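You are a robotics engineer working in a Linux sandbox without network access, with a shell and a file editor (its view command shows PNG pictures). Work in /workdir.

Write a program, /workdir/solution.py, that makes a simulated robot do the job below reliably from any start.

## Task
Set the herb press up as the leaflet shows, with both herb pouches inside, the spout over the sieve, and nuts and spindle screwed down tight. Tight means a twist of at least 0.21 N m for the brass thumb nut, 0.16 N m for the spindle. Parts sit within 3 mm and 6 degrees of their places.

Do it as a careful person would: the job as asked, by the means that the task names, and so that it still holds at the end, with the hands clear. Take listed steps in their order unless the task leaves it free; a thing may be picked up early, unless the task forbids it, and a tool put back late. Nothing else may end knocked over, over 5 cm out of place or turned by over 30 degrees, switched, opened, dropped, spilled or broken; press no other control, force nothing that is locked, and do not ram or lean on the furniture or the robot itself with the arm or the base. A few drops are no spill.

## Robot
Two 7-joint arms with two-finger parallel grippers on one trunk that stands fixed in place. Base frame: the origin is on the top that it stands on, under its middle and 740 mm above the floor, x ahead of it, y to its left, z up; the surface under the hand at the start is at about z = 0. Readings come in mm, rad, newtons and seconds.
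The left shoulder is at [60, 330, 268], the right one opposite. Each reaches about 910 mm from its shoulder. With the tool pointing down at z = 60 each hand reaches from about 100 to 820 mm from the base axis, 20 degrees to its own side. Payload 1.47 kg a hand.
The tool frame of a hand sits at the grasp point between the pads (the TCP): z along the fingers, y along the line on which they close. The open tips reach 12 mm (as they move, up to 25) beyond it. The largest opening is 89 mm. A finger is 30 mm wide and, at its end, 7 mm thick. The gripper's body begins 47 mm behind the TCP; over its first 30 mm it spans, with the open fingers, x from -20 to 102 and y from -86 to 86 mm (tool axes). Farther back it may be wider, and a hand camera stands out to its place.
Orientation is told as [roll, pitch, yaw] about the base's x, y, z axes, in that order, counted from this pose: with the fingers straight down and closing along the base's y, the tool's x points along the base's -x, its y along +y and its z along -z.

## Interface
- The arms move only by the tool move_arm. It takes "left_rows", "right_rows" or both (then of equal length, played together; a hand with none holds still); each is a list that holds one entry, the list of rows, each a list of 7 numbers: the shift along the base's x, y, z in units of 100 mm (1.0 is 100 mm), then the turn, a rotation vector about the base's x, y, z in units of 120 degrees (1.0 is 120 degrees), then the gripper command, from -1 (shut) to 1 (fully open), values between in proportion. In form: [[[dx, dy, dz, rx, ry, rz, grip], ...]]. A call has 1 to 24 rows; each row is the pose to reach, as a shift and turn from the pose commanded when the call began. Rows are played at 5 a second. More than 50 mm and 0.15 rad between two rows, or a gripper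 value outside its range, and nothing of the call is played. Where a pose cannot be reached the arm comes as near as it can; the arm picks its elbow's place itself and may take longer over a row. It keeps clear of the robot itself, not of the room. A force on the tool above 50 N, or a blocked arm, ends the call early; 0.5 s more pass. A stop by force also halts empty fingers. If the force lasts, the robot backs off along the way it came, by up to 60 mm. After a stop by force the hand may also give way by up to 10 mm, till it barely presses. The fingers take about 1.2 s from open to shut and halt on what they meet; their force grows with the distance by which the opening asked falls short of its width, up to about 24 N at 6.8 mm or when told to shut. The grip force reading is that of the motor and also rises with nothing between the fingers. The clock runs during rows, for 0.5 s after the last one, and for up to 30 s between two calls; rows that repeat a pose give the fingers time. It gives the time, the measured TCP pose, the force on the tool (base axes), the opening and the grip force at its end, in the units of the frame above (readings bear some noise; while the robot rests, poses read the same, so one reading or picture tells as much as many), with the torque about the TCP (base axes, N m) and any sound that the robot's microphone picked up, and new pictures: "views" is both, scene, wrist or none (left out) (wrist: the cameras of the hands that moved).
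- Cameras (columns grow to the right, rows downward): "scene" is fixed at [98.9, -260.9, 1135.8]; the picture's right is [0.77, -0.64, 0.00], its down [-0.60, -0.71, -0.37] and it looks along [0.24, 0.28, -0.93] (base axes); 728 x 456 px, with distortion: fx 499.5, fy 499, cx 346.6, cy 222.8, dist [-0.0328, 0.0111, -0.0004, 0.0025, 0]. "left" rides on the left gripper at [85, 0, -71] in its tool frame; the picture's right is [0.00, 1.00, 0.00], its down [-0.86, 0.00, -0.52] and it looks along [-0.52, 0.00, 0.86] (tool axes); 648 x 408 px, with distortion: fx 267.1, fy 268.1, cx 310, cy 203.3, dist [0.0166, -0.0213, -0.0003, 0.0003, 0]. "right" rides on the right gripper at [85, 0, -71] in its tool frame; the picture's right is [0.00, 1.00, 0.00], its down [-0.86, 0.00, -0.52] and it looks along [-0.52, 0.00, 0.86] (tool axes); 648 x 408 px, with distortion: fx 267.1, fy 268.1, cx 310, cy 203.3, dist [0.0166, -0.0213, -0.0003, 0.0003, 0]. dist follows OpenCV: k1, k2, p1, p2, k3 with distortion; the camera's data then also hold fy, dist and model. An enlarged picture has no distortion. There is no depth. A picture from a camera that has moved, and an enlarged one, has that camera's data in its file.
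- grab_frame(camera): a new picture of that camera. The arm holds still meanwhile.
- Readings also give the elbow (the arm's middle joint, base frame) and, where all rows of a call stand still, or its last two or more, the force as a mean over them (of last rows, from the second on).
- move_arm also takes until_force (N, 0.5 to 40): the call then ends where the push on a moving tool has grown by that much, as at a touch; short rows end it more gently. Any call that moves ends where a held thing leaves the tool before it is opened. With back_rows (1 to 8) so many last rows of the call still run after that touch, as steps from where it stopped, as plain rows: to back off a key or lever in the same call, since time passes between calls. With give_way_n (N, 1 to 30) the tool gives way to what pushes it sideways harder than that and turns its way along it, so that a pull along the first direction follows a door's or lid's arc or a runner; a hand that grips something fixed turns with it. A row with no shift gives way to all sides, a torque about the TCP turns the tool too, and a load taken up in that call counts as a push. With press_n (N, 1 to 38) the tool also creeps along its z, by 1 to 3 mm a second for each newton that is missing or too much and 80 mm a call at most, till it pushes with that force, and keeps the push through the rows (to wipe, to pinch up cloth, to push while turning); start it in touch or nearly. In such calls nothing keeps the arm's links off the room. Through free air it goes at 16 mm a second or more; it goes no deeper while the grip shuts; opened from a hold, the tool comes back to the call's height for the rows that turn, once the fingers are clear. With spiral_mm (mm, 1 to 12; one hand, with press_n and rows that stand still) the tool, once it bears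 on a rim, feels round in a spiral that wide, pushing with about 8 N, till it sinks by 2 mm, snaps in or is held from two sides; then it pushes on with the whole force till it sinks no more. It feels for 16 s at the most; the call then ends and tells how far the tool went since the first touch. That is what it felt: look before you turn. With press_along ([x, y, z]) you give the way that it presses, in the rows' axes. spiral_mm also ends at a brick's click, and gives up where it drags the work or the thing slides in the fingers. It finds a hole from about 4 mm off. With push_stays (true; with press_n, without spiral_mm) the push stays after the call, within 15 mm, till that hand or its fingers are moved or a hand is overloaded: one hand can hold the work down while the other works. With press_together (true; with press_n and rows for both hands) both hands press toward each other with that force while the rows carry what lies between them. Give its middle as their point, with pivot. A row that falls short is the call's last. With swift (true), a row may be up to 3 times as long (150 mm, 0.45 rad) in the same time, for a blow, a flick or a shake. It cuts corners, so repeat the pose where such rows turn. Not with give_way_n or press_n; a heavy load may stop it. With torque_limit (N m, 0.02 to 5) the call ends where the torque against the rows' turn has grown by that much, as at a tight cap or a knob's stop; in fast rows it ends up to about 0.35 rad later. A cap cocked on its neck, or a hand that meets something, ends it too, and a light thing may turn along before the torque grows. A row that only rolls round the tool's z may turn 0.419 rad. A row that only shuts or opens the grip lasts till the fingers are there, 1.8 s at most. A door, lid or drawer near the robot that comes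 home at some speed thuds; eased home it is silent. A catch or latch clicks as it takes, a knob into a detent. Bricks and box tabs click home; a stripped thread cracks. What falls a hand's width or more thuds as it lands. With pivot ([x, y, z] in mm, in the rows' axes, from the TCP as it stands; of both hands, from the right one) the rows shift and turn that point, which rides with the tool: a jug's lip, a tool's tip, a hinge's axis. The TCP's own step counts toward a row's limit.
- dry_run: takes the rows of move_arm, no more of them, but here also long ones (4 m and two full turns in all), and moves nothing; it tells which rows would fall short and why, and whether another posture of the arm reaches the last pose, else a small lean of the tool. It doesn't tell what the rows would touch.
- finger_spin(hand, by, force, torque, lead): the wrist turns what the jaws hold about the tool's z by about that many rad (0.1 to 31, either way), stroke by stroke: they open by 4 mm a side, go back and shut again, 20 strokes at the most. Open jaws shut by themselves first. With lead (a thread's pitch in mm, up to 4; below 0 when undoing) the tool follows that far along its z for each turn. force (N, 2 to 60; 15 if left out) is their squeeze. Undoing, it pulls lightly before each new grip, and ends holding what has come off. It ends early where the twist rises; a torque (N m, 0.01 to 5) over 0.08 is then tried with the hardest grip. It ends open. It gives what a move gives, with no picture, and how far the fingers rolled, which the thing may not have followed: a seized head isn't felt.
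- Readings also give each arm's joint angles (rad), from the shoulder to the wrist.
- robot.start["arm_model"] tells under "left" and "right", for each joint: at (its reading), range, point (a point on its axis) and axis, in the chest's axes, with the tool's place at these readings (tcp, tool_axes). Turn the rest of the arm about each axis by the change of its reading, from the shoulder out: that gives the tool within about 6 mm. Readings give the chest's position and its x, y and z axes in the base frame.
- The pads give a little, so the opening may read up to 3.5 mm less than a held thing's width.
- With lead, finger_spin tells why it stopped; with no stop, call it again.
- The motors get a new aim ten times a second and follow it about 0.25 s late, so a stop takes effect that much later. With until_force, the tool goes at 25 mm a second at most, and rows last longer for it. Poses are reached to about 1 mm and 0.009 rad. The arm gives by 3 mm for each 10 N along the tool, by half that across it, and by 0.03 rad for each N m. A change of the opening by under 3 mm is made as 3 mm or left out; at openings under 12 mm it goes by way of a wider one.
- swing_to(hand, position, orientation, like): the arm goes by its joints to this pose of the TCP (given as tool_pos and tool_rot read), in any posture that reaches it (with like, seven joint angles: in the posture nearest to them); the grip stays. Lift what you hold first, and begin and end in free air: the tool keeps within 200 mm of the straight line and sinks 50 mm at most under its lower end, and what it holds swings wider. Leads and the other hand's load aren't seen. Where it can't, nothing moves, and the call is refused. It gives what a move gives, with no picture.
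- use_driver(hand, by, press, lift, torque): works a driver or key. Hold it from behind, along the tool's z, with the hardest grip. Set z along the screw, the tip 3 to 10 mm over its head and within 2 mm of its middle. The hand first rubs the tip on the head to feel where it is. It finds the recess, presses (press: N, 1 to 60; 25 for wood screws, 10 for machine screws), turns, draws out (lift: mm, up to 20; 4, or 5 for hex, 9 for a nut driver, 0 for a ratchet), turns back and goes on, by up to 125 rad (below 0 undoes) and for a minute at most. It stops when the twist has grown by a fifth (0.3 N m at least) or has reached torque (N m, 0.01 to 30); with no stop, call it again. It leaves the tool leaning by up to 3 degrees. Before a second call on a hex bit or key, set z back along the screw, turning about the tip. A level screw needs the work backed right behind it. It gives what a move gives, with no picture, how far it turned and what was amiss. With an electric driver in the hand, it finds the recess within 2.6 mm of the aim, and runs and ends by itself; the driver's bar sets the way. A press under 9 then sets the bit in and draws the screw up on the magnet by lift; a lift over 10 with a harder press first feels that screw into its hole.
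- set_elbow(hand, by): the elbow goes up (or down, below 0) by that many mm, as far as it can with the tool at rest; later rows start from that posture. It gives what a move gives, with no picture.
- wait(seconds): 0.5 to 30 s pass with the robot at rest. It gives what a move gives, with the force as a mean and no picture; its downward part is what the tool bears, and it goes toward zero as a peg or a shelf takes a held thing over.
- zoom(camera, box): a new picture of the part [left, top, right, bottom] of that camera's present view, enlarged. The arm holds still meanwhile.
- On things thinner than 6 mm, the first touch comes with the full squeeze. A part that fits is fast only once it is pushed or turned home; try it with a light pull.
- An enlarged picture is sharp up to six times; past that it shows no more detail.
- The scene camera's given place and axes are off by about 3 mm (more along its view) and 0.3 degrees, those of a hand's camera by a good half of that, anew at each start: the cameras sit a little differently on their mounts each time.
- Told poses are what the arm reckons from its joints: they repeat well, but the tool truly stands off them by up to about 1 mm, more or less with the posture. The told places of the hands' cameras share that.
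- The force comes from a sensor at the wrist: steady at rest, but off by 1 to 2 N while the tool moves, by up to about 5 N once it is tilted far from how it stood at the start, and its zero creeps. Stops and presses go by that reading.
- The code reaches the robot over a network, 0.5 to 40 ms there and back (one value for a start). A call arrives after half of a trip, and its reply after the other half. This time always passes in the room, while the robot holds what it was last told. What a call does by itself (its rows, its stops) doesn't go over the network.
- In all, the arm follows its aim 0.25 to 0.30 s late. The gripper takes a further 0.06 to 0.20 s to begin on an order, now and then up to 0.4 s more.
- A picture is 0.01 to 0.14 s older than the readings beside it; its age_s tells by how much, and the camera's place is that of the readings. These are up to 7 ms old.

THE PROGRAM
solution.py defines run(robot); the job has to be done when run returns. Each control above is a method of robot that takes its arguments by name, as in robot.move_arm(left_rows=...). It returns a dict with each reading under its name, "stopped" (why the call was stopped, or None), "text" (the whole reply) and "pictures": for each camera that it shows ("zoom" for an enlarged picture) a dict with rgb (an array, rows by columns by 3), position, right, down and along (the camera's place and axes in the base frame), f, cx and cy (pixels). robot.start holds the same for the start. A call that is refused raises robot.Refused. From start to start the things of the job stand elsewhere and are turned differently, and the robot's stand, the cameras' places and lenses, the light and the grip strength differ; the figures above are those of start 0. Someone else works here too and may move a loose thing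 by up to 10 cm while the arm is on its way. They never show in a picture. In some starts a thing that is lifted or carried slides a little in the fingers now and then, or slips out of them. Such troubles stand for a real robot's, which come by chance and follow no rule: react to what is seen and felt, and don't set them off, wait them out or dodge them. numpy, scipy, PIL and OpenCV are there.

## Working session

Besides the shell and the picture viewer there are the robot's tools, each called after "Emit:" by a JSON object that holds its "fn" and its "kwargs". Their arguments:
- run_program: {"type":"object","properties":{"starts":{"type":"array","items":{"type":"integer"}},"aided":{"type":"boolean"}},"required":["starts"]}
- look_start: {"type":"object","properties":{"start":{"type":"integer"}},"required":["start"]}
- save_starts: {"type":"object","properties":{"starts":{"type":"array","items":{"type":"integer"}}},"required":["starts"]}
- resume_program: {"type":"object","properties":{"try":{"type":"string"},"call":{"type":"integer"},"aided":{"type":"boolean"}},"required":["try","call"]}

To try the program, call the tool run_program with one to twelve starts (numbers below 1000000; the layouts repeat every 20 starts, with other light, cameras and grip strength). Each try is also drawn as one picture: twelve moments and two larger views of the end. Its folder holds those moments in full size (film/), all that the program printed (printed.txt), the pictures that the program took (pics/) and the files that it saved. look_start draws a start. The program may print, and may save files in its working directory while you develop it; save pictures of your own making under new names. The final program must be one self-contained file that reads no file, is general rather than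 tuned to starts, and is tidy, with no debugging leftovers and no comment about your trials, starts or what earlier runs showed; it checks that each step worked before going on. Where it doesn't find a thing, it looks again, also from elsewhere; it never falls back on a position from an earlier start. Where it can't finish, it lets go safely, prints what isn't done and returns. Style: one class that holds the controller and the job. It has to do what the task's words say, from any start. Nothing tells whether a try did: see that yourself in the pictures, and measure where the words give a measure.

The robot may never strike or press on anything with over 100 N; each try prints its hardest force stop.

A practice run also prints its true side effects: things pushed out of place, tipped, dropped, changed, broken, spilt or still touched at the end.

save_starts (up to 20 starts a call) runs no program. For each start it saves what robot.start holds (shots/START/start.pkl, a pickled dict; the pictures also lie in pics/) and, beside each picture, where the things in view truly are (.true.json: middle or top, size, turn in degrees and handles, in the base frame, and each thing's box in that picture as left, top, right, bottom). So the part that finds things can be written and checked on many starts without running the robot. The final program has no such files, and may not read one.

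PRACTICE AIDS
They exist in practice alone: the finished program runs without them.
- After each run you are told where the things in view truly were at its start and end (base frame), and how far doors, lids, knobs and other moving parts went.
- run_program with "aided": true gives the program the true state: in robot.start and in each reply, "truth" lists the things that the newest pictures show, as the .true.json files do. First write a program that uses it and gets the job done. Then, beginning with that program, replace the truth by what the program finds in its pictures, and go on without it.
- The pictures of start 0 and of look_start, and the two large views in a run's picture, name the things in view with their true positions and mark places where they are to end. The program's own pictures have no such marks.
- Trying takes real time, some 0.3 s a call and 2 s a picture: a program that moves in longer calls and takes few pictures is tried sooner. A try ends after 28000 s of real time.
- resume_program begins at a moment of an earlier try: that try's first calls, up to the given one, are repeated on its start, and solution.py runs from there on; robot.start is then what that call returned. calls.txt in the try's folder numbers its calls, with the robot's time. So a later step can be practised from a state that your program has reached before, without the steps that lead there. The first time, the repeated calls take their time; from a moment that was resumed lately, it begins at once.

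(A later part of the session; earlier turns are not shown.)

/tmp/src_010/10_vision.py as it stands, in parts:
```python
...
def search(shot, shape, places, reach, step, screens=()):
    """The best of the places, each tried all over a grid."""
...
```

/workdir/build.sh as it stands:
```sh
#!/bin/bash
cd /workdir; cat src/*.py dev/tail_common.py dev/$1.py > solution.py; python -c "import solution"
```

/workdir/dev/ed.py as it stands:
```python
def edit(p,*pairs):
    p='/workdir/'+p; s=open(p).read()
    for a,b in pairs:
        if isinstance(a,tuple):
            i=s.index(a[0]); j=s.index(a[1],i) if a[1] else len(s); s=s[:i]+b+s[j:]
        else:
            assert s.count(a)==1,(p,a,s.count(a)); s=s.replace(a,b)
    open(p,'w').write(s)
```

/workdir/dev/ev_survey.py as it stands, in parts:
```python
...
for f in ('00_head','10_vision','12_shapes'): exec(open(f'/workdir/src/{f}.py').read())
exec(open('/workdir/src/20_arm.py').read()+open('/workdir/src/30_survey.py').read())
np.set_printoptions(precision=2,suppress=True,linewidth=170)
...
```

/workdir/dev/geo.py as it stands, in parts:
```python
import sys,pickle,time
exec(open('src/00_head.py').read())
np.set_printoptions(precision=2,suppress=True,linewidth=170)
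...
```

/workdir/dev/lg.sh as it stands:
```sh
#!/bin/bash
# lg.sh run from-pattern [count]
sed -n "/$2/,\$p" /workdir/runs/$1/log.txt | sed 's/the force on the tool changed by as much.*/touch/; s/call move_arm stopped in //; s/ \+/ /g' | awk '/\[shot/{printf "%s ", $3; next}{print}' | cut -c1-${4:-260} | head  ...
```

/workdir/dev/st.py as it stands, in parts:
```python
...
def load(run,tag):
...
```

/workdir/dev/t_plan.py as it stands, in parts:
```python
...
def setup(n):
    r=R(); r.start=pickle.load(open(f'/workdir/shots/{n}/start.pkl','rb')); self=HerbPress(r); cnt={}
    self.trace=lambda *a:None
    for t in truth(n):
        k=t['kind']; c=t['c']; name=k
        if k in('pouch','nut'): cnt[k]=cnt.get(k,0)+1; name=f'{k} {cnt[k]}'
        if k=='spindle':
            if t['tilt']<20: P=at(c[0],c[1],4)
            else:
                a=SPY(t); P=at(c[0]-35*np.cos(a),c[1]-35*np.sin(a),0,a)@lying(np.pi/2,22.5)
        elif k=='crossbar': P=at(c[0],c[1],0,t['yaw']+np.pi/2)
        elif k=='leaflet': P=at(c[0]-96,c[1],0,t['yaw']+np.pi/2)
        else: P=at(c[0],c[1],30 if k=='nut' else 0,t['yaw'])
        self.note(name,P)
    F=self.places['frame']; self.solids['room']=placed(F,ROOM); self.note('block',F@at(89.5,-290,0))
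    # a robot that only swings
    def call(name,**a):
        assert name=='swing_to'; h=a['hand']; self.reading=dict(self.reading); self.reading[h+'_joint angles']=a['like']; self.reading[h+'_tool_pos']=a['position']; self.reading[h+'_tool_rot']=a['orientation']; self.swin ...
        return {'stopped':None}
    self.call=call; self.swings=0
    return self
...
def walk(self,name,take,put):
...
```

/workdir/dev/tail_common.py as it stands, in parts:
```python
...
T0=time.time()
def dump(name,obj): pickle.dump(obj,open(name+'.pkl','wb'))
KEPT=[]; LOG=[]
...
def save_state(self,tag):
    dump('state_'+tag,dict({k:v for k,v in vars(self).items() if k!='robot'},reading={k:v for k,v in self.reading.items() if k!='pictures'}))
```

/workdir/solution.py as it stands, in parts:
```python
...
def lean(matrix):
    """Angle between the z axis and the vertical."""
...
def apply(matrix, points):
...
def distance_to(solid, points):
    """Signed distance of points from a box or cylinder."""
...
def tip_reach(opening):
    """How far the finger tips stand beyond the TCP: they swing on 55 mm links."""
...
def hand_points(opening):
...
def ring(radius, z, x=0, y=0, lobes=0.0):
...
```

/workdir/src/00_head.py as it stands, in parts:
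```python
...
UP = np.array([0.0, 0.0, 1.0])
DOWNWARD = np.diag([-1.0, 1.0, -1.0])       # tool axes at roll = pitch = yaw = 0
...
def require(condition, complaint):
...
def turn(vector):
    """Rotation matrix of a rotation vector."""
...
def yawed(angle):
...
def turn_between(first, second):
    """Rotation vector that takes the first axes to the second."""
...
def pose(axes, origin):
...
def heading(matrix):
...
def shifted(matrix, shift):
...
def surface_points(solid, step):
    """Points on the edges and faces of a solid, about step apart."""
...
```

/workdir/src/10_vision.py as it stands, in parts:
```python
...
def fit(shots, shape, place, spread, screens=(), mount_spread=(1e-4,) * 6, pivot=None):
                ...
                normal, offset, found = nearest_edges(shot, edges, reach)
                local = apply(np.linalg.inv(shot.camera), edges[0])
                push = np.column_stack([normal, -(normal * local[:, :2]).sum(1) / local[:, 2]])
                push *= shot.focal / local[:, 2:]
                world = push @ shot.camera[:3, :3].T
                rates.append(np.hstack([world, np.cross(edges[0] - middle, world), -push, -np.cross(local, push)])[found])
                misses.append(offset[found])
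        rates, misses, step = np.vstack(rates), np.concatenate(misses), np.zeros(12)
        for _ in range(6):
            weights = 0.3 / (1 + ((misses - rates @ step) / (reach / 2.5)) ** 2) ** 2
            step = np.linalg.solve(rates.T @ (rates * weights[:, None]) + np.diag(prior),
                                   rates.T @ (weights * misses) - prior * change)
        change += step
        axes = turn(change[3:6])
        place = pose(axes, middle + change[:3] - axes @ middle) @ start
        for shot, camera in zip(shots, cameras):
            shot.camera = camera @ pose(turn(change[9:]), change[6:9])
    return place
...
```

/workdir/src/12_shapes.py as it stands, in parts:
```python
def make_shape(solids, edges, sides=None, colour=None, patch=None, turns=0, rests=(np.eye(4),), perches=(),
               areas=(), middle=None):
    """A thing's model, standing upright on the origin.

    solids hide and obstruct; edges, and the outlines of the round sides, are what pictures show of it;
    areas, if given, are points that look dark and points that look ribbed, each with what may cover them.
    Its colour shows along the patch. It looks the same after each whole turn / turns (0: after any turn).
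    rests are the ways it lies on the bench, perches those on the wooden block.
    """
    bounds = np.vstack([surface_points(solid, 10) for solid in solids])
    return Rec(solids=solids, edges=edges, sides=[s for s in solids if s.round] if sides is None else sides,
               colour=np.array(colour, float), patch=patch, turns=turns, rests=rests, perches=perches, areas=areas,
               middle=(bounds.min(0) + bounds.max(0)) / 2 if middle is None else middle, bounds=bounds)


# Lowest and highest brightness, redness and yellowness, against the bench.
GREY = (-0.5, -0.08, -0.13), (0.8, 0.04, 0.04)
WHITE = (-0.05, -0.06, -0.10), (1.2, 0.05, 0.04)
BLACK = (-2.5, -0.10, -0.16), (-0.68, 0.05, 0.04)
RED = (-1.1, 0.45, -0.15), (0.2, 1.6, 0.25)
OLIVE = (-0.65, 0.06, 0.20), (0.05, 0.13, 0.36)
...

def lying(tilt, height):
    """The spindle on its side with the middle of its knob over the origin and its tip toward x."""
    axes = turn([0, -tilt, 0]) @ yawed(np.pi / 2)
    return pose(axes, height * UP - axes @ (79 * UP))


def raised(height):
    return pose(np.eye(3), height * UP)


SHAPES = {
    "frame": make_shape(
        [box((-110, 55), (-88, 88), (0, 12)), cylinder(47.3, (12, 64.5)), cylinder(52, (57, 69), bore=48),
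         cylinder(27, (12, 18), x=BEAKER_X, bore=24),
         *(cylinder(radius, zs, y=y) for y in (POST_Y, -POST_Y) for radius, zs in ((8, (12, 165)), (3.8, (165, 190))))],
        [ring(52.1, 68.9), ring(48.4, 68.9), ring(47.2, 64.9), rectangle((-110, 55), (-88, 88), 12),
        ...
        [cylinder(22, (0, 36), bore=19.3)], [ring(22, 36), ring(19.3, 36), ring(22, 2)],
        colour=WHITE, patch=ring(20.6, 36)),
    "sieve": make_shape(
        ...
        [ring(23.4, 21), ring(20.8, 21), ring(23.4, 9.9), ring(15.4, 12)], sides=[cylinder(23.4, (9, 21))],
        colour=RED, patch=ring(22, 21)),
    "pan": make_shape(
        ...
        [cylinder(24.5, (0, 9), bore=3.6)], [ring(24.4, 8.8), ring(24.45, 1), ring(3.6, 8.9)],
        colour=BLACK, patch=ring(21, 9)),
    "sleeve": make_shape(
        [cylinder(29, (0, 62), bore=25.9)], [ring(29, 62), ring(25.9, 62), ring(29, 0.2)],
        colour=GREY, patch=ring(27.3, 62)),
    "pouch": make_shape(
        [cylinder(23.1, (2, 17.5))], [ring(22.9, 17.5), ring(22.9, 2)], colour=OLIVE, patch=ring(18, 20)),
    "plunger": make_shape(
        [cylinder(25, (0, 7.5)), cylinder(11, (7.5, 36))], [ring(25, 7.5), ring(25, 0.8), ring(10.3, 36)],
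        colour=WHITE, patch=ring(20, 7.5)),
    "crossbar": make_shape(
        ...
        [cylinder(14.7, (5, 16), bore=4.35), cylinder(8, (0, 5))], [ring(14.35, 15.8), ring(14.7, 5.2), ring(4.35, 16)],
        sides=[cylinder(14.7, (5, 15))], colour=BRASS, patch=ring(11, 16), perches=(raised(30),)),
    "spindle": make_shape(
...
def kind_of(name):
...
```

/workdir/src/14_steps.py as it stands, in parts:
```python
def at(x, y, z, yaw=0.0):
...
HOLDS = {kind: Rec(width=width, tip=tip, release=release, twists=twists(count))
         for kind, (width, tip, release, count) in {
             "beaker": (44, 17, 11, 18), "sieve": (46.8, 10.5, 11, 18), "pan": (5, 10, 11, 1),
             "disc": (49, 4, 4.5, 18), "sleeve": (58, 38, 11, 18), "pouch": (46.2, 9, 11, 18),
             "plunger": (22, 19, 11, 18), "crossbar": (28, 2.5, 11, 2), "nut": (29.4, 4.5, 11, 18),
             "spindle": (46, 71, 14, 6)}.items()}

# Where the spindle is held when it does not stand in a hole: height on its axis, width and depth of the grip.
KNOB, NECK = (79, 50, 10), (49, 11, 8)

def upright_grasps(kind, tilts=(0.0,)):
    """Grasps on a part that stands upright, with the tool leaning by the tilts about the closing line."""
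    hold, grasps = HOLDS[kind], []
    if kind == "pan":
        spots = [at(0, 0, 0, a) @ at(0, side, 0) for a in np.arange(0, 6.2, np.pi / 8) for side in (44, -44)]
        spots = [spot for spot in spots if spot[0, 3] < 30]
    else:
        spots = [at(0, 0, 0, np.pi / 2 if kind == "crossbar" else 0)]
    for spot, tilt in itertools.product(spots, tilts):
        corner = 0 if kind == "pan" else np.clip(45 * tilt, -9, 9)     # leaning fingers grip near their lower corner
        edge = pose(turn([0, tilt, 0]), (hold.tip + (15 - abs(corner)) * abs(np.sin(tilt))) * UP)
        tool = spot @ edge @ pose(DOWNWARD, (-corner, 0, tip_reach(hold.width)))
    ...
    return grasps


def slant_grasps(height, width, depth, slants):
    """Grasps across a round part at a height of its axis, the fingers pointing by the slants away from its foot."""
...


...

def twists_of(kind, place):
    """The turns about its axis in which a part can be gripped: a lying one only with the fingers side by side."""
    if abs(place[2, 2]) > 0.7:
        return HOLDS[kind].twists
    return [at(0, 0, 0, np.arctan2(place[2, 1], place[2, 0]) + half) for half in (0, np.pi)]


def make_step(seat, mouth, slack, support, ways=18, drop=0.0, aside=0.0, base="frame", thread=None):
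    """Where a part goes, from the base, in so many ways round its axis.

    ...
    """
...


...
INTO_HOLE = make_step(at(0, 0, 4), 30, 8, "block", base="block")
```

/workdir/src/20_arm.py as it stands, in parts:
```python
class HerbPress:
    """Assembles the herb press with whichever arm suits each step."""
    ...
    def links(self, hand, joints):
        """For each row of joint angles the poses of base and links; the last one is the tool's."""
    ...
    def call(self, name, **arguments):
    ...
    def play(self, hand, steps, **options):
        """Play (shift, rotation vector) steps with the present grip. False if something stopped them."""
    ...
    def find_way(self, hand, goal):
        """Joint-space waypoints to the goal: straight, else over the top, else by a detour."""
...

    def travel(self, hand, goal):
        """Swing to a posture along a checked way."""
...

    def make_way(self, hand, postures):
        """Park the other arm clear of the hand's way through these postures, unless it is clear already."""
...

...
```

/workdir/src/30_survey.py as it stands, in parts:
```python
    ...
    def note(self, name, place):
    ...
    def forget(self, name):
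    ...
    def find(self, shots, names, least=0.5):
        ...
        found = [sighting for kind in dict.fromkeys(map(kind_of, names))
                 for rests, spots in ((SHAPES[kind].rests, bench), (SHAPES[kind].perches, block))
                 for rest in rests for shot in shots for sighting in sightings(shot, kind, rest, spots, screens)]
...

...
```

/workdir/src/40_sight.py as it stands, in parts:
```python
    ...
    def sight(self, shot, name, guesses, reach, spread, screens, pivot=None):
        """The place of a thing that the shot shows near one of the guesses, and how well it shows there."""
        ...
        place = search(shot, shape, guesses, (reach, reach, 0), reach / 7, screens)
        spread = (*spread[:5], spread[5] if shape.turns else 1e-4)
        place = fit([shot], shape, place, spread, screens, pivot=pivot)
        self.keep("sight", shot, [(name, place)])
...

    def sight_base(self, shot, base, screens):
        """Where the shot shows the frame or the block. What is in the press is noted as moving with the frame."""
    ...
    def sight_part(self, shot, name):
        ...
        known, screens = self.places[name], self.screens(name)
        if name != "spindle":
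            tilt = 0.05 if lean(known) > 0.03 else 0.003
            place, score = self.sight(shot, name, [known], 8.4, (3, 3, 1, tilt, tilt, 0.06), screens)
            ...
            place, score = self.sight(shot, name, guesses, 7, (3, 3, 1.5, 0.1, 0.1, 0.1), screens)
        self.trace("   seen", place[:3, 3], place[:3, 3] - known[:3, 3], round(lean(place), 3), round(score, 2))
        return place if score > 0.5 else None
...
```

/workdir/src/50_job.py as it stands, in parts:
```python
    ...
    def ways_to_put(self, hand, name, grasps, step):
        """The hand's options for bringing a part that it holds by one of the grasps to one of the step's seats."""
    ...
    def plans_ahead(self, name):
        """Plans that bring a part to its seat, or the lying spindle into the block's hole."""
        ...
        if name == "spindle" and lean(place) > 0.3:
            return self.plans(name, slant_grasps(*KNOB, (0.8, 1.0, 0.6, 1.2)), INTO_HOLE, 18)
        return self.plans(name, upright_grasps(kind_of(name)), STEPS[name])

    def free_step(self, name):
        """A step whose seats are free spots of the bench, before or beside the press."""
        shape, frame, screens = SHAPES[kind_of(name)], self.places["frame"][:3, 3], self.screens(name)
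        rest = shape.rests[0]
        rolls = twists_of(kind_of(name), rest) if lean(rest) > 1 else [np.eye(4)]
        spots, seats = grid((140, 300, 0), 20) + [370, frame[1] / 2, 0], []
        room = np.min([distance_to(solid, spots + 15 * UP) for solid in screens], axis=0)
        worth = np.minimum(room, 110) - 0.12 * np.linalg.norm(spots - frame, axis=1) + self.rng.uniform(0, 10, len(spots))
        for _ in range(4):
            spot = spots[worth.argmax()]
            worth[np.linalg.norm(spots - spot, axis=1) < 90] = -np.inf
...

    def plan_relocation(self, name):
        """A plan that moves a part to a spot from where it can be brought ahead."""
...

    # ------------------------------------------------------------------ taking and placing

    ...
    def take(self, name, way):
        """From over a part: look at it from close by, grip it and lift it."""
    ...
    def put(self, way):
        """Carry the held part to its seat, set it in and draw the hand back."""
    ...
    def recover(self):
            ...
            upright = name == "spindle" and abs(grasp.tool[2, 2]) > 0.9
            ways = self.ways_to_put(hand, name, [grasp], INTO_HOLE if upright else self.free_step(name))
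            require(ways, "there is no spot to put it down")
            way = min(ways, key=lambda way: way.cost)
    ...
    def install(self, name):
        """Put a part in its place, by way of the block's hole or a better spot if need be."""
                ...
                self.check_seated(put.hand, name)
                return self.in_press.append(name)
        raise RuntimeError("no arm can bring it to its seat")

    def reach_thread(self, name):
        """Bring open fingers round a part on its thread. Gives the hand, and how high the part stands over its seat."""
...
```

```bash
cd /workdir && python - <<'EOF'
exec(open('dev/ed.py').read())
edit('src/20_arm.py' if 'def travel' in open('src/20_arm.py').read() else 'src/00_head.py',
(('    def travel(self, hand, goal):','    def make_way'),'''    def carry(self, hand, joints):
        """Follow the way to a near posture at a gentle pace, so that a load that slips is not flung."""
        line, aim = np.linspace(self.joints(hand), joints, 23), self.aim[hand]
        ends = self.links(hand, line)[:, 8]
        length = np.linalg.norm(np.diff(ends[:, :3, 3], axis=0), axis=1).sum()
        swing = np.linalg.norm(turn_between(ends[:-1, :3, :3], ends[1:, :3, :3]), axis=1).sum()
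        count = int(np.clip(np.ceil(max(length / 22, swing / 0.125)), 1, 24))
        tools = self.links(hand, np.linspace(line[0], joints, count + 1)[1:])[:, 8]
        done = self.play(hand, [((tool - aim)[:3, 3], turn_between(aim[:3, :3], tool[:3, :3])) for tool in tools])
        self.trace("   carried", count, np.round(self.joints(hand) - joints, 2), (self.tool(hand) - tools[-1])[:3, 3])
        require(done, f"the {hand} arm was stopped on its way")

    def travel(self, hand, goal):
        """Swing to a posture along a checked way."""
        for waypoint in self.find_way(hand, goal):
            start = self.joints(hand)
            change = np.abs(waypoint - start)
            count = int(np.ceil(max(change[:6].max() / 0.7, change[6] / 2.0))) if change.max() > 0.01 else 0
            for k in range(count):
                joints = start + (waypoint - start) * (k + 1) / count
                if self.load[hand]:
                    self.carry(hand, joints)
                    if np.abs(self.joints(hand) - joints).max() < 0.05:
                        continue
                tool = self.links(hand, joints[None])[0, 8]
                angles = Rotation.from_matrix(tool[:3, :3] @ DOWNWARD).as_euler("xyz")
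                stopped = self.call("swing_to", hand=hand, position=tool[:3, 3].tolist(),
                                    orientation=angles.tolist(), like=joints.tolist())["stopped"]
                self.aim[hand] = self.tool(hand) if stopped else tool
                require(not stopped, f"the {hand} arm was stopped on its way")

'''))
EOF
grep -n "def travel\|^class" src/*.py; head -c 300 src/20_arm.py
cat >> dev/tail_common.py <<'EOF'
def resumed(robot):
    import glob
    for f in sorted(glob.glob('/workdir/runs/*/state_*.pkl'),reverse=True):
        S=pickle.load(open(f,'rb'))
        if abs(S['reading']['t']-robot.start['t'])<0.3 and np.allclose(S['reading']['left_tool_pos']+S['reading']['right_tool_pos'],robot.start['left_tool_pos']+robot.start['right_tool_pos'],atol=0.6):
            self=HerbPress.__new__(HerbPress); vars(self).update(S); self.robot=robot; self.reading=robot.start
            for n,P in list(self.places.items()): self.note(n,P)
            print('resumed',f); return self
    raise SystemExit('no state')
def truly(self,*words):
    r=self.call('grab_frame',camera='scene')
    return [(t['name'],t['centre'],t.get('tilt'),t.get('yaw')) for t in r.get('truth',[]) if any(w in t['name'] for w in words)]
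EOF
cat > dev/t_x.py <<'EOF'
def run(robot):
    self=resumed(robot)
    try:
        for name in ('plunger','crossbar'):
            try: self.install(name)
            except RuntimeError as e:
                print(name,e); self.call('wait',seconds=2); print(truly(self,name)); break
    except Exception as e: print(traceback.format_exc()[-500:])
    dump('kept',KEPT); print('real',round(time.time()-T0))
EOF
./build.sh t_x; python - <<'EOF'
import pickle,json
S=pickle.load(open('/workdir/runs/012_start14/state_plunger.pkl','rb')); print(S['reading']['t'])
print(json.load(open('/workdir/shots/14/pics/000_scene.true.json'))['things'][3])
EOF
```

```text
src/20_arm.py:1:class HerbPress:
src/20_arm.py:271:    def travel(self, hand, goal):
class HerbPress:
    """Assembles the herb press with whichever arm suits each step."""

    def __init__(self, robot):
        self.robot = robot
        self.reading = robot.start
        self.chains = {hand: self.zero_chain(hand) for hand in HANDS}
        self.grip = {hand: 1.0 for hand in HANDS428.4
{'name': 'drain disc', 'centre': [486.0, 253.0, 5.0], 'size': [49.0, 49.0, 9.0], 'yaw': 63.0, 'tilt': 0, 'foot_top_z': [0.0, 9.0], 'box': [282, 146, 303, 159]}
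```

Emit:
{"fn": "resume_program", "kwargs": {"try": "012_start14", "call": 190, "aided": true}}

```text
start 14: the program crashed; ended at 277 s after 0 calls; force stops 0; side effects: none; picture: runs/013_start14/film.png
truly, at the start (base frame, mm): white beaker middle [255.0, 230.0, 18.0], turned -109.0 degrees; red sieve middle [164.0, -18.0, 11.0], turned 168.0 degrees; drip pan middle [362.0, 171.0, 12.0], turned -10.0 degrees; drain disc middle [486.0, 253.0, 5.0], turned 63.0 degrees; perforated sleeve middle [583.0, -34.0, 31.0], turned -24.0 degrees; herb pouch middle [563.0, 127.0, 10.0], turned -142.0 degrees; herb pouch middle [515.0, 342.0, 10.0], turned -99.0 degrees; white plunger middle [285.0, -255.0, 18.0], turned -1.0 degrees; green crossbar middle [400.0, -320.0, 8.0], turned 100.0 degrees; brass thumb nut middle [486.0, -245.0, 38.0], turned 90.0 degrees; brass thumb nut middle [486.0, -295.0, 38.0], turned 90.0 degrees; spindle middle [483.0, -500.0, 23.0], turned -105.0 degrees; press frame middle [369.0, -60.0, 95.0], turned -90.0 degrees
truly, at the end (base frame, mm): white beaker middle [317.0, -60.0, 33.0], turned 31.0 degrees; red sieve middle [318.0, -59.0, 52.0], turned 128.0 degrees; drip pan middle [381.0, -59.0, 78.0], turned -90.0 degrees; drain disc middle [397.0, -59.0, 75.0], turned 22.0 degrees; perforated sleeve middle [397.0, -58.0, 101.0], turned -4.0 degrees; herb pouch middle [398.0, -59.0, 89.0], turned 180.0 degrees; herb pouch middle [396.0, -58.0, 109.0], turned -136.0 degrees; white plunger middle [285.0, -255.0, 18.0], turned -1.0 degrees; green crossbar middle [400.0, -320.0, 8.0], turned 100.0 degrees; brass thumb nut middle [486.0, -245.0, 38.0], turned 90.0 degrees; brass thumb nut middle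 [486.0, -295.0, 38.0], turned 90.0 degrees; spindle middle [483.0, -500.0, 23.0], turned -105.0 degrees; press frame middle [369.0, -60.0, 95.0], turned -90.0 degrees; stepped side middle [421.0, -689.0, 76.0], turned 0.0 degrees; stepped side middle [351.0, -689.0, 76.0], turned 0.0 degrees; blue header sign middle [491.0, -685.0, 47.0], turned -90.0 degrees
Traceback (most recent call last):
  File "solution.py", line 1585, in run
    self=resumed(robot)
  File "solution.py", line 1576, in resumed
    if abs(S['reading']['t']-robot.start['t'])<0.3 and np.allclose(S['reading']['left_tool_pos']+S['reading']['right_tool_pos'],robot.start['left_tool_pos']+robot.start['right_tool_pos'],atol=0.6):
           ~^^^^^^^^^^^
KeyError: 'reading'
```

```bash
cd /workdir && python - <<'EOF'
exec(open('dev/ed.py').read())
edit('dev/tail_common.py',("        if abs(S['reading']['t']","        if 'reading' in S and abs(S['reading']['t']"),
("    dump('state_'+tag,","    import os\n    if not os.path.exists('state_'+tag+'.pkl'): dump('state_'+tag,"))
edit('dev/t_x.py',("('plunger','crossbar')","('pouch 2','plunger','crossbar')"))
EOF
cat > dev/callno.py <<'EOF'
import pickle,sys,glob
calls=[l.split() for l in open(f'/workdir/runs/{sys.argv[1]}/calls.txt')]
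for f in glob.glob(f'/workdir/runs/{sys.argv[1]}/state_*.pkl'):
    t=pickle.load(open(f,'rb'))['reading']['t']; print(f.split('state_')[1][:-4],t,[(c[0],c[3]) for c in calls if len(c)>3 and c[0].isdigit() and abs(float(c[1])-t)<0.15])
EOF
python dev/callno.py 012_start14; ./build.sh t_x
```

```text
pouch 1 215.4 [('145', 'move_arm'), ('146', 'zoom')]
pan 108.3 [('65', 'move_arm'), ('66', 'zoom')]
plunger 428.4 [('309', 'swing_to'), ('310', 'zoom'), ('311', 'zoom')]
sieve 84.0 [('48', 'move_arm'), ('49', 'zoom')]
sleeve 177.2 [('116', 'move_arm'), ('117', 'zoom')]
beaker 36.2 [('29', 'swing_to'), ('30', 'zoom')]
disc 141.2 [('89', 'move_arm'), ('90', 'zoom')]
pouch 2 246.9 [('167', 'move_arm'), ('168', 'zoom')]
```

Emit:
{"fn": "resume_program", "kwargs": {"try": "012_start14", "call": 168, "aided": true}}

```text
start 14: the program ran to its end; ended at 304 s after 40 calls; force stops 0; side effects: none; picture: runs/014_start14/film.png
truly, at the start (base frame, mm): white beaker middle [255.0, 230.0, 18.0], turned -109.0 degrees; red sieve middle [164.0, -18.0, 11.0], turned 168.0 degrees; drip pan middle [362.0, 171.0, 12.0], turned -10.0 degrees; drain disc middle [486.0, 253.0, 5.0], turned 63.0 degrees; perforated sleeve middle [583.0, -34.0, 31.0], turned -24.0 degrees; herb pouch middle [563.0, 127.0, 10.0], turned -142.0 degrees; herb pouch middle [515.0, 342.0, 10.0], turned -99.0 degrees; white plunger middle [285.0, -255.0, 18.0], turned -1.0 degrees; green crossbar middle [400.0, -320.0, 8.0], turned 100.0 degrees; brass thumb nut middle [486.0, -245.0, 38.0], turned 90.0 degrees; brass thumb nut middle [486.0, -295.0, 38.0], turned 90.0 degrees; spindle middle [483.0, -500.0, 23.0], turned -105.0 degrees; press frame middle [369.0, -60.0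, 95.0], turned -90.0 degrees
truly, at the end (base frame, mm): white beaker middle [317.0, -60.0, 33.0], turned 31.0 degrees; red sieve middle [318.0, -59.0, 52.0], turned 128.0 degrees; drip pan middle [381.0, -59.0, 78.0], turned -90.0 degrees; drain disc middle [397.0, -59.0, 75.0], turned 22.0 degrees; perforated sleeve middle [397.0, -58.0, 101.0], turned -4.0 degrees; herb pouch middle [398.0, -59.0, 89.0], turned 179.0 degrees; herb pouch middle [399.0, -58.0, 109.0], turned -137.0 degrees; white plunger middle [329.0, -238.0, 18.0], turned 27.0 degrees; green crossbar middle [400.0, -320.0, 8.0], turned 100.0 degrees; brass thumb nut middle [486.0, -245.0, 38.0], turned 90.0 degrees; brass thumb nut middle [486.0, -295.0, 38.0], turned 90.0 degrees; spindle middle [483.0, -500.0, 23.0], turned -105.0 degrees; press frame middle [369.0, -60.0, 95.0], turned -90.0 degrees; stepped side middle [421.0, -689.0, 76.0], turned 0.0 degrees; stepped side middle [351.0, -689.0, 76.0], turned 0.0 degrees; blue header sign middle [491.0, -685.0, 47.0], turned -90.0 degrees
resumed /workdir/runs/012_start14/state_pouch 2.pkl
plunger the left arm was stopped on its way
[('white plunger', [330.0, -238.0, 18.0], 117, 27.0)]
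real 762
```

```bash
cd /workdir && dev/lg.sh 014_start14 "take pouch" 60 200
```

```text
247 take pouch 2 left 52 30 frame [-0.02 0.12 0. 2.26 -0. 0.76 2.42] [ 0.86 0.19 0. 1.93 -0. 1.03 2.6 ]
0 255 seen [515.54 342.21 0.38] [-0.77 1.02 0.37] 0.0 0.74
1 260 seen [515.27 342.34 0.17] [-0.27 0.13 -0.21] 0.0 0.68
261 grip 45.6 9.0 [0. 0.3 1. ] [ 0.17 -0.21 0.26]
263 lifted 45.6 8.5 [0.2 0.1 0.1]
265 carried 6 [ 0. -0. -0. -0. 0. 0. -0.] [-0.19 0.05 -0.3 ]
267 carried 10 [-0.21 0. 0.22 -0. -0.02 0.01 0.01] [ 0.22 -0.46 0.38]
271 carried 11 [-0.39 0.01 0.42 -0. -0.07 0. 0.05] [ 0.1 -0.16 0.1 ]
273 carried 3 [-0.03 -0. 0.03 0. -0. 0. 0. ] [-0. -0.06 0.34]
2 273 load [-1.35 -0.1 0.85] [-0.33 0.8 0. ] 0.53
273 frame [ 0.2 0.07 -0.09] 0.74
279 down [ 0. -0.35 0.42] [0.3 0.3 0. ] 45.6
281 let go 56.8 [0.4 0.1 0. ]
3 281 frame [ 0.35 0.01 -0.05] 0.82
281 seated pouch 2 46 46
281 take plunger left 27 35 frame [ 1.2 0.63 0. 1.46 -0. 1.05 2.6 ] [ 0.86 0.18 0. 1.91 -0. 1.06 2.26]
4 289 seen [ 286.68 -255.86 -0.03] [ 0.75 -0.38 -0.05] 0.0 0.84
5 294 seen [ 286.28 -255.88 -0.24] [-0.4 -0.02 -0.21] 0.0 0.78
296 grip 21.6 28.4 [0.2 0.4 0.3] [-0.17 -0.04 -0.24]
297 lifted 21.6 27.6 [ 0.5 0.2 -0.3]
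300 carried 8 [ 0. -0. -0. 0. -0. -0. 0.] [ 0.18 0.61 -0.56]
300 row 9 (left hand): the held thing left the tool; the commanded pose is now the measured one
302 carried 11 [ 0.13 0.1 -0.06 -0.14 0.02 0.04 0.06] [-15.15 -48.95 4. ]
```

```bash
cd /workdir && cp -r src /tmp/src_012 && python - <<'EOF'
exec(open('dev/ed.py').read())
import glob
def where(t): return [f for f in sorted(glob.glob('src/*.py')) if t in open(f).read()][0]
edit(where('def make_shape'),
(('def make_shape','# Lowest and highest'),'''def tipped(bounds, middle, tilt):
    """The place of a thing that rests on the bench tipped by the tilt, with its middle over the origin."""
    axes = turn([0, -tilt, 0]) @ yawed(np.pi / 2 if tilt else 0)
    return pose(axes, -(axes @ middle) * [1, 1, 0] - (bounds @ axes[2]).min() * UP) if tilt else np.eye(4)


def make_shape(solids, edges, sides=None, colour=None, patch=None, turns=0, tilts=(0,), perches=(), areas=(),
               middle=None):
    """A thing's model, standing upright on the origin.

    solids hide and obstruct; edges, and the outlines of the round sides, are what pictures show of it;
    areas, if given, are points that look dark and points that look ribbed, each with what may cover them.
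    Its colour shows along the patch. It looks the same after each whole turn / turns (0: after any turn).
    It can rest on the bench at the tilts (degrees, the usual one first), and on the wooden block at the perches.
    """
    bounds = np.vstack([surface_points(solid, 10) for solid in solids])
    middle = (bounds[:, 2].max() / 2 if middle is None else middle) * UP
    return Rec(solids=solids, edges=edges, sides=[s for s in solids if s.round] if sides is None else sides,
               colour=np.array(colour, float), patch=patch, turns=turns, perches=perches, areas=areas, middle=middle,
               bounds=bounds, rests=[tipped(bounds, middle, tilt) for tilt in np.radians(tilts)])


'''))
EOF
grep -n "middle" src/*.py | grep -v "10_vision" | cut -c1-200
```

```text
src/12_shapes.py:1:def tipped(bounds, middle, tilt):
src/12_shapes.py:2:    """The place of a thing that rests on the bench tipped by the tilt, with its middle over the origin."""
src/12_shapes.py:4:    return pose(axes, -(axes @ middle) * [1, 1, 0] - (bounds @ axes[2]).min() * UP) if tilt else np.eye(4)
src/12_shapes.py:8:               middle=None):
src/12_shapes.py:17:    middle = (bounds[:, 2].max() / 2 if middle is None else middle) * UP
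src/12_shapes.py:19:               colour=np.array(colour, float), patch=patch, turns=turns, perches=perches, areas=areas, middle=middle,
src/12_shapes.py:20:               bounds=bounds, rests=[tipped(bounds, middle, tilt) for tilt in np.radians(tilts)])
src/12_shapes.py:48:    """The spindle on its side with the middle of its knob over the origin and its tip toward x."""
src/12_shapes.py:113:        rests=(lying(np.pi / 2, 22.5), pose(DOWNWARD, 86.5 * UP)), perches=(raised(4),), middle=79 * UP),
src/12_shapes.py:159:    middle = apply(sighting.place, SHAPES[sighting.kind].middle) * [1, 1, 0] + (place[2, 3] + 3) * UP
src/12_shapes.py:160:    return hidden(solids, ground, sighting.eye, 3).mean() > 0.5 or min(distance_to(s, middle) for s in solids) < 5
src/30_survey.py:5:        self.places[name], self.last_seen[name] = place, apply(place, SHAPES[kind_of(name)].middle)
```

```bash
cd /workdir && python - <<'EOF'
exec(open('dev/ed.py').read())
edit('src/12_shapes.py',
("    middle = (bounds[:, 2].max() / 2 if middle is None else middle) * UP\n","    middle = (bounds.min(0) + bounds.max(0)) / 2 if middle is None else middle\n"),
(('def lying(','def raised'),''),
("rests=(lying(np.pi / 2, 22.5), pose(DOWNWARD, 86.5 * UP))","tilts=(90, 180)"),
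("colour=WHITE, patch=ring(20.6, 36))","colour=WHITE, patch=ring(20.6, 36), tilts=(0, 90, 180))"),
("colour=RED, patch=ring(22, 21))","colour=RED, patch=ring(22, 21), tilts=(0, 59, 90, 180))"),
("colour=BLACK, patch=ring(21, 9))","colour=BLACK, patch=ring(21, 9), tilts=(0, 90, 180))"),
("colour=GREY, patch=ring(27.3, 62))","colour=GREY, patch=ring(27.3, 62), tilts=(0, 90, 180))"),
("colour=OLIVE, patch=ring(18, 20))","colour=OLIVE, patch=ring(18, 20),\n        tilts=(0, 90))"),
("colour=WHITE, patch=ring(20, 7.5))","colour=WHITE, patch=ring(20, 7.5), tilts=(0, 116.5, 180))"),
("patch=ring(11, 16), perches","patch=ring(11, 16), tilts=(0, 90, 180), perches"),
)
edit('src/14_steps.py',
(('# Where the spindle is held when','def upright_grasps'),'''# Where a part can be gripped when it does not stand: heights on its axis, each with the part's width there.
WAISTS = {"beaker": ((18, 44), (9, 44), (27, 44)), "sieve": ((15, 46.8), (11.5, 46.8)), "disc": ((4.5, 49), (2, 49), (7, 49)),
          "sleeve": ((31, 58), (45, 58), (17, 58)), "pouch": ((10, 46.2),), "plunger": ((25, 22), (31, 22), (4, 50)),
          "nut": ((10.5, 29.4), (7.5, 29.4), (13.5, 29.4)), "spindle": ((79, 50), (49, 11))}


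'''),
(('def slant_grasps','def twists_of'),'''def slant_grasp(height, width, slant, depth=10.0, corner=0.0):
    """A grasp across a round part, the fingers pointing by the slant away from its foot.

    That height of the part's axis lies so deep between the pads, and so far from their middle toward a corner.
    """
    tool = pose(turn([0, slant, 0]), height * UP) @ pose(DOWNWARD, (0, 0, 0)) @ at(-corner, 0, depth - tip_reach(width))
    return Rec(tool=tool, width=width, cost=0.0)


@functools.cache
def turning_grasps(kind):
    """All slanting grasps on a part that leave it free of the hand's body, the firmest first."""
    grasps = []
    for depth, corner in ((10, 0), (8, 7), (8, -7), (5, 10), (5, -10)):
        for (height, width), slant in itertools.product(WAISTS[kind], np.radians(np.arange(-165, 180, 10))):
            grasp = slant_grasp(height, width, slant, depth, corner)
            points = apply(grasp.tool, np.vstack(hand_points(round(width + 6))))
            if min(distance_to(solid, points).min() for solid in SHAPES[kind].solids) > 2:
                grasps.append(grasp)
    return grasps


def from_above(tool, width):
    """Whether the hand at this pose points down rather than sideways and stays off the bench."""
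    heights = [points @ tool[2, :3] + tool[2, 3] for points in hand_points(round(width))]
    return lean(tool) > 1.9 and min(map(np.min, heights[:4])) > 1 and min(map(np.min, heights[4:])) > 4


'''))
EOF
python - <<'EOF'
import numpy as np,sys
sys.path.insert(0,'/workdir')
from solution import *
# old slant grasp geometry: where is the axis point in tool axes?
g=slant_grasps(79,50,10,(0.8,))[0]; print(apply(np.linalg.inv(g.tool),79*UP), tip_reach(50))
EOF
```

```text
[ 0.    0.   12.62] 22.62128846769148
```

```bash
cd /workdir && python - <<'EOF'
exec(open('dev/ed.py').read())
edit('src/14_steps.py',
('''def slant_grasp(height, width, slant, depth=10.0, corner=0.0):''','''def slant_grasp(height, width, slant, cost, depth=10.0, corner=0.0):'''),
('''    return Rec(tool=tool, width=width, cost=0.0)
''','''    return Rec(tool=tool, width=width, cost=cost)
'''),
(('@functools.cache\ndef turning_grasps','def from_above'),'''@functools.cache
def turning_grasps(kind):
    """All slanting grasps that leave a part free of the hand's body; the less firm, the higher their cost."""
    grasps = []
    for (rank, (height, width)), (depth, corner) in itertools.product(
            enumerate(WAISTS[kind]), ((10, 0), (8, 7), (8, -7), (5, 10), (5, -10))):
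        for slant in np.radians(np.arange(-170, 180, 10)):
            grasp = slant_grasp(height, width, slant, 0.5 * rank + 0.02 * corner ** 2, depth, corner)
            points = apply(grasp.tool, np.vstack(hand_points(round(width + 6))))
            if min(distance_to(solid, points).min() for solid in SHAPES[kind].solids) > 2:
                grasps.append(grasp)
    return grasps


def grasps_between(kind, place, rest):
    """For each width of the part, the best grasps with which it can be taken as it lies and laid down in that rest."""
    ends = [[end @ twist for twist in twists_of(kind, end)[:2]] for end in (place, rest)]

    def cost(grasp):
        tools = [[way @ grasp.tool for way in end] for end in ends]
        return grasp.cost + sum(min([(np.pi - lean(tool)) ** 2 for tool in end if from_above(tool, grasp.width)],
                                    default=np.inf) for end in tools)

    grasps = sorted((grasp for grasp in turning_grasps(kind) if cost(grasp) < np.inf), key=cost)
    return [[grasp for grasp in grasps if grasp.width == width][:10] for width in dict.fromkeys(g.width for g in grasps)]


def landings(kind):
    """The ways to lay a part down, the nearest to its usual one first. From a slight lean it settles upright."""
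    shape = SHAPES[kind]
    leaning = [] if kind == "spindle" else [tipped(shape.bounds, shape.middle, 0.3)]
    return shape.rests[:1] + [shifted(rest, 2 * UP) for rest in leaning + shape.rests[1:]]


'''),
("    if abs(place[2, 2]) > 0.7:\n        return HOLDS","    if abs(place[2, 2]) > 0.98:\n        return HOLDS"),
('''def make_step(''','''KNOB_GRASPS = [slant_grasp(*WAISTS["spindle"][0], side * slant, rank)
               for rank, slant in enumerate((0.8, 1.0, 0.6, 1.2)) for side in (1, -1)]


def make_step('''),
)
edit('src/50_job.py',
("slant_grasps(*KNOB, (0.8, 1.0, 0.6, 1.2)), INTO_HOLE","KNOB_GRASPS, INTO_HOLE"),
('''    def free_step(self, name):
        """A step whose seats are free spots of the bench, before or beside the press."""''','''    def free_step(self, name, rest):
        """A step that lays a part in that rest on free spots of the bench, before or beside the press."""'''),
('''        rest = shape.rests[0]
        rolls = twists_of(kind_of(name), rest) if lean(rest) > 1 else [np.eye(4)]
''','''        rolls = twists_of(kind_of(name), rest) if abs(rest[2, 2]) < 0.98 else [np.eye(4)]
'''),
(('    def plan_relocation','    # ------------------------------------------------------------------ taking'),'''    def leads_on(self, name, seat):
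        """Whether the part could well be brought ahead from that seat."""
        place = self.places[name]
        self.note(name, seat)
        plans = self.plans_ahead(name)
        self.note(name, place)
        return any(min(take.gap, 3 * put.gap) > 12 for take, put in plans)

    def plan_relocation(self, name):
        """A plan that moves a part to a spot from where it can be brought ahead, or at least turns it that way."""
        kind, place = kind_of(name), self.places[name]
        for rest in landings(kind):
            if lean(rest) > lean(place) + 0.25:
                break
            step, usual = self.free_step(name, rest), rest is SHAPES[kind].rests[0]
            families = (grasps_between(kind, place, rest) if lean(place) > 0.2
                        else [upright_grasps(kind, (0, 0.15, -0.15, 0.3, -0.3, 0.5, -0.5))])
            for spare, grasps in itertools.product((16, 8), families):
                plans = self.plans(name, grasps, step, spare)
                for _ in range(8):
                    if plans and (not usual or self.leads_on(name, plans[0][1].seat)):
                        return plans[0]
                    plans = [plan for plan in plans if plan[1].seat is not plans[0][1].seat]
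        return None

'''),
('''            ways = self.ways_to_put(hand, name, [grasp], INTO_HOLE if upright else self.free_step(name))
''','''            steps = [INTO_HOLE] if upright else (self.free_step(name, rest) for rest in landings(kind_of(name)))
            ways = next(filter(None, (self.ways_to_put(hand, name, [grasp], step) for step in steps)), None)
'''),
('''        for _ in range(4):
            if name not in self.places:''','''        for _ in range(6):
            if name not in self.places:'''),
('''                return self.in_press.append(name)
''','''                return self.in_press.append(name)
            if lean(put.seat) > 0.2:
                self.forget(name)       # it may roll or settle
'''),
)
edit('src/40_sight.py',
('''        spread = (*spread[:5], spread[5] if shape.turns else 1e-4)
''','''        spread = (*spread[:5], spread[5] if shape.turns or abs(place[2, 2]) < 0.98 else 1e-4)
'''),
(('        if name != "spindle":\n            tilt','        self.trace("   seen"'),'''        if lean(known) > 0.2:
            middle = at(*apply(known, SHAPES[kind_of(name)].middle))
            rolls, tilt = ((0, -0.26, 0.26, 0.52), 0.1) if name == "spindle" else ((0,), 0.01)
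            guesses = [middle @ at(0, 0, 0, yaw) @ np.linalg.inv(middle) @ known @ at(0, 0, 0, roll)
                       for yaw in np.arange(-0.12, 0.13, 0.04) for roll in rolls]
            place, score = self.sight(shot, name, guesses, 7, (3, 3, 1.5, tilt, tilt, 0.1), screens)
        elif name == "spindle":
            hole = apply(self.sight_base(shot, "block", []), 17 * UP)
            guesses = [at(*hole[:2], 4, heading(known) + a) for a in np.arange(-0.5, 0.55, 0.1)]
            place = search(shot, SHAPES[name], guesses, (8, 8, 0), 1, screens)
            slant = turn(np.cross(UP, place[:3, 3] - hole) / 66)
            guess = pose(slant, hole - slant @ hole) @ at(*hole[:2], 4, heading(place))
            place, score = self.sight(shot, name, [guess], 0.7, (0.4, 0.4, 0.7, 0.05, 0.05, 0.1), screens, hole)
        else:
            tilt = 0.05 if lean(known) > 0.03 else 0.003
            place, score = self.sight(shot, name, [known], 8.4, (3, 3, 1, tilt, tilt, 0.06), screens)
'''),
)
edit('src/30_survey.py',
("((SHAPES[kind].rests, bench)","((SHAPES[kind].rests[:1], bench)"))
EOF
sed -i 's/lying(np.pi\/2,22.5)/SHAPES["spindle"].rests[0]/' dev/t_plan.py
sed -i "s/    self.call=call; self.swings=0/    self.call=call; self.swings=0; self.carry=lambda h,j:None/" dev/t_plan.py
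./build.sh t_job; cat > dev/t_right.py <<'EOF'
# offline: righting plans for each kind and rest
exec(open('/workdir/dev/t_plan.py').read().split("if __name__")[0])
n=int(sys.argv[1]); rng=np.random.default_rng(n)
for name in sys.argv[2:] or ['beaker','sieve','disc','sleeve','pouch 1','plunger','nut 1','spindle']:
    kind=kind_of(name)
    for rest in SHAPES[kind].rests[1:]:
        self=setup(n); c=self.last_seen[name]
        if kind=='nut': c=np.array([400,-230,0])
        self.note(name,at(c[0],c[1],0,rng.uniform(0,6.28))@rest); out=[]; t0=time.time()
        for _ in range(5):
            P=self.places[name]
            if lean(P)<0.35 or (kind=='spindle' and lean(P)<2): break
            plan=self.plan_relocation(name)
            if not plan: out.append('NONE'); break
            t,p=plan; g=np.linalg.inv(t.grasp.tool)
            out.append(f'{np.degrees(lean(P)):.0f}->{np.degrees(lean(p.seat)):.0f} {t.hand[0]} gaps {t.gap:.0f}/{p.gap:.0f} slants {np.degrees(np.pi-lean(t.route[0])):.0f}/{np.degrees(np.pi-lean(p.route[0])):.0f} w{t.grasp.width:.0f} cost {t.grasp.cost:.1f} |')
            try: walk(self,name,t,p)
            except RuntimeError as e: out.append(f'!! {e}'); self.note(name,p.seat)
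            r=min(SHAPES[kind].rests,key=lambda r:abs(lean(r)-lean(p.seat)))
            self.note(name,shifted(p.seat,(r[2,3]-p.seat[2,3])*UP) if lean(p.seat)>0.35 else at(*p.seat[:2,3],0))
        print(name,c[:2].round(),round(time.time()-t0),'s',*out,flush=True)
EOF
python dev/t_right.py 14
```

```text
beaker [255. 230.] 6 s 90->90 l gaps 32/51 slants 20/20 w44 cost 0.0 | 90->17 r gaps 30/18 slants 10/63 w44 cost 0.0 |
beaker [255. 230.] 5 s 180->90 r gaps 26/22 slants 30/60 w44 cost 0.0 | 90->17 l gaps 8/30 slants 50/23 w44 cost 0.5 |
sieve [164. -18.] 3 s 59->0 r gaps 20/29 slants 29/30 w47 cost 1.0 |
sieve [164. -18.] 3 s 90->17 r gaps 12/14 slants 10/63 w47 cost 0.0 |
sieve [164. -18.] 4 s 180->90 r gaps 19/29 slants 60/30 w47 cost 2.5 | 90->0 l gaps 8/20 slants 30/60 w47 cost 1.0 |
disc [486. 253.] 2 s 90->17 l gaps 20/34 slants 30/43 w49 cost 1.0 |
disc [486. 253.] 6 s 180->180 l gaps 32/43 slants 10/10 w49 cost 2.5 | 180->180 l gaps 41/43 slants 10/10 w49 cost 2.5 | 180->180 l gaps 41/38 slants 10/10 w49 cost 2.5 | 180->180 l gaps 39/43 slants 10/10 w49 cost 2.5 | 180->180 l gaps 41/43 slants 10/10 w49 cost 2.5 |
sleeve [583. -34.] 3 s 90->0 l gaps 25/25 slants 30/60 w58 cost 0.0 |
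sleeve [583. -34.] 7 s 180->90 r gaps 28/24 slants 60/30 w58 cost 0.0 | 90->0 l gaps 7/25 slants 30/60 w58 cost 0.0 |
pouch 1 [563. 127.] 2 s 90->17 l gaps 33/29 slants 20/53 w46 cost 1.0 |
plunger [ 285. -255.] 1 s 116->17 l gaps 2/16 slants 37/63 w50 cost 3.0 |
plunger [ 285. -255.] 7 s 180->116 r gaps 44/25 slants 30/34 w50 cost 1.0 | 116->116 r gaps 47/37 slants 23/23 w50 cost 1.0 | 116->17 r gaps 14/16 slants 37/63 w50 cost 3.0 |
nut 1 [ 400 -230] 3 s 90->17 l gaps 10/14 slants 10/63 w29 cost 1.0 |
nut 1 [ 400 -230] 22 s 180->180 r gaps 13/44 slants 10/10 w29 cost 2.5 | 180->180 r gaps 42/44 slants 10/10 w29 cost 2.5 | 180->180 r gaps 42/44 slants 10/10 w29 cost 2.5 | 180->180 r gaps 42/44 slants 10/10 w29 cost 2.5 | 180->180 r gaps 44/44 slants 10/10 w29 cost 2.5 |
spindle [ 449. -491.] 3 s 180->90 r gaps 20/23 slants 60/30 w11 cost 0.5 |
```

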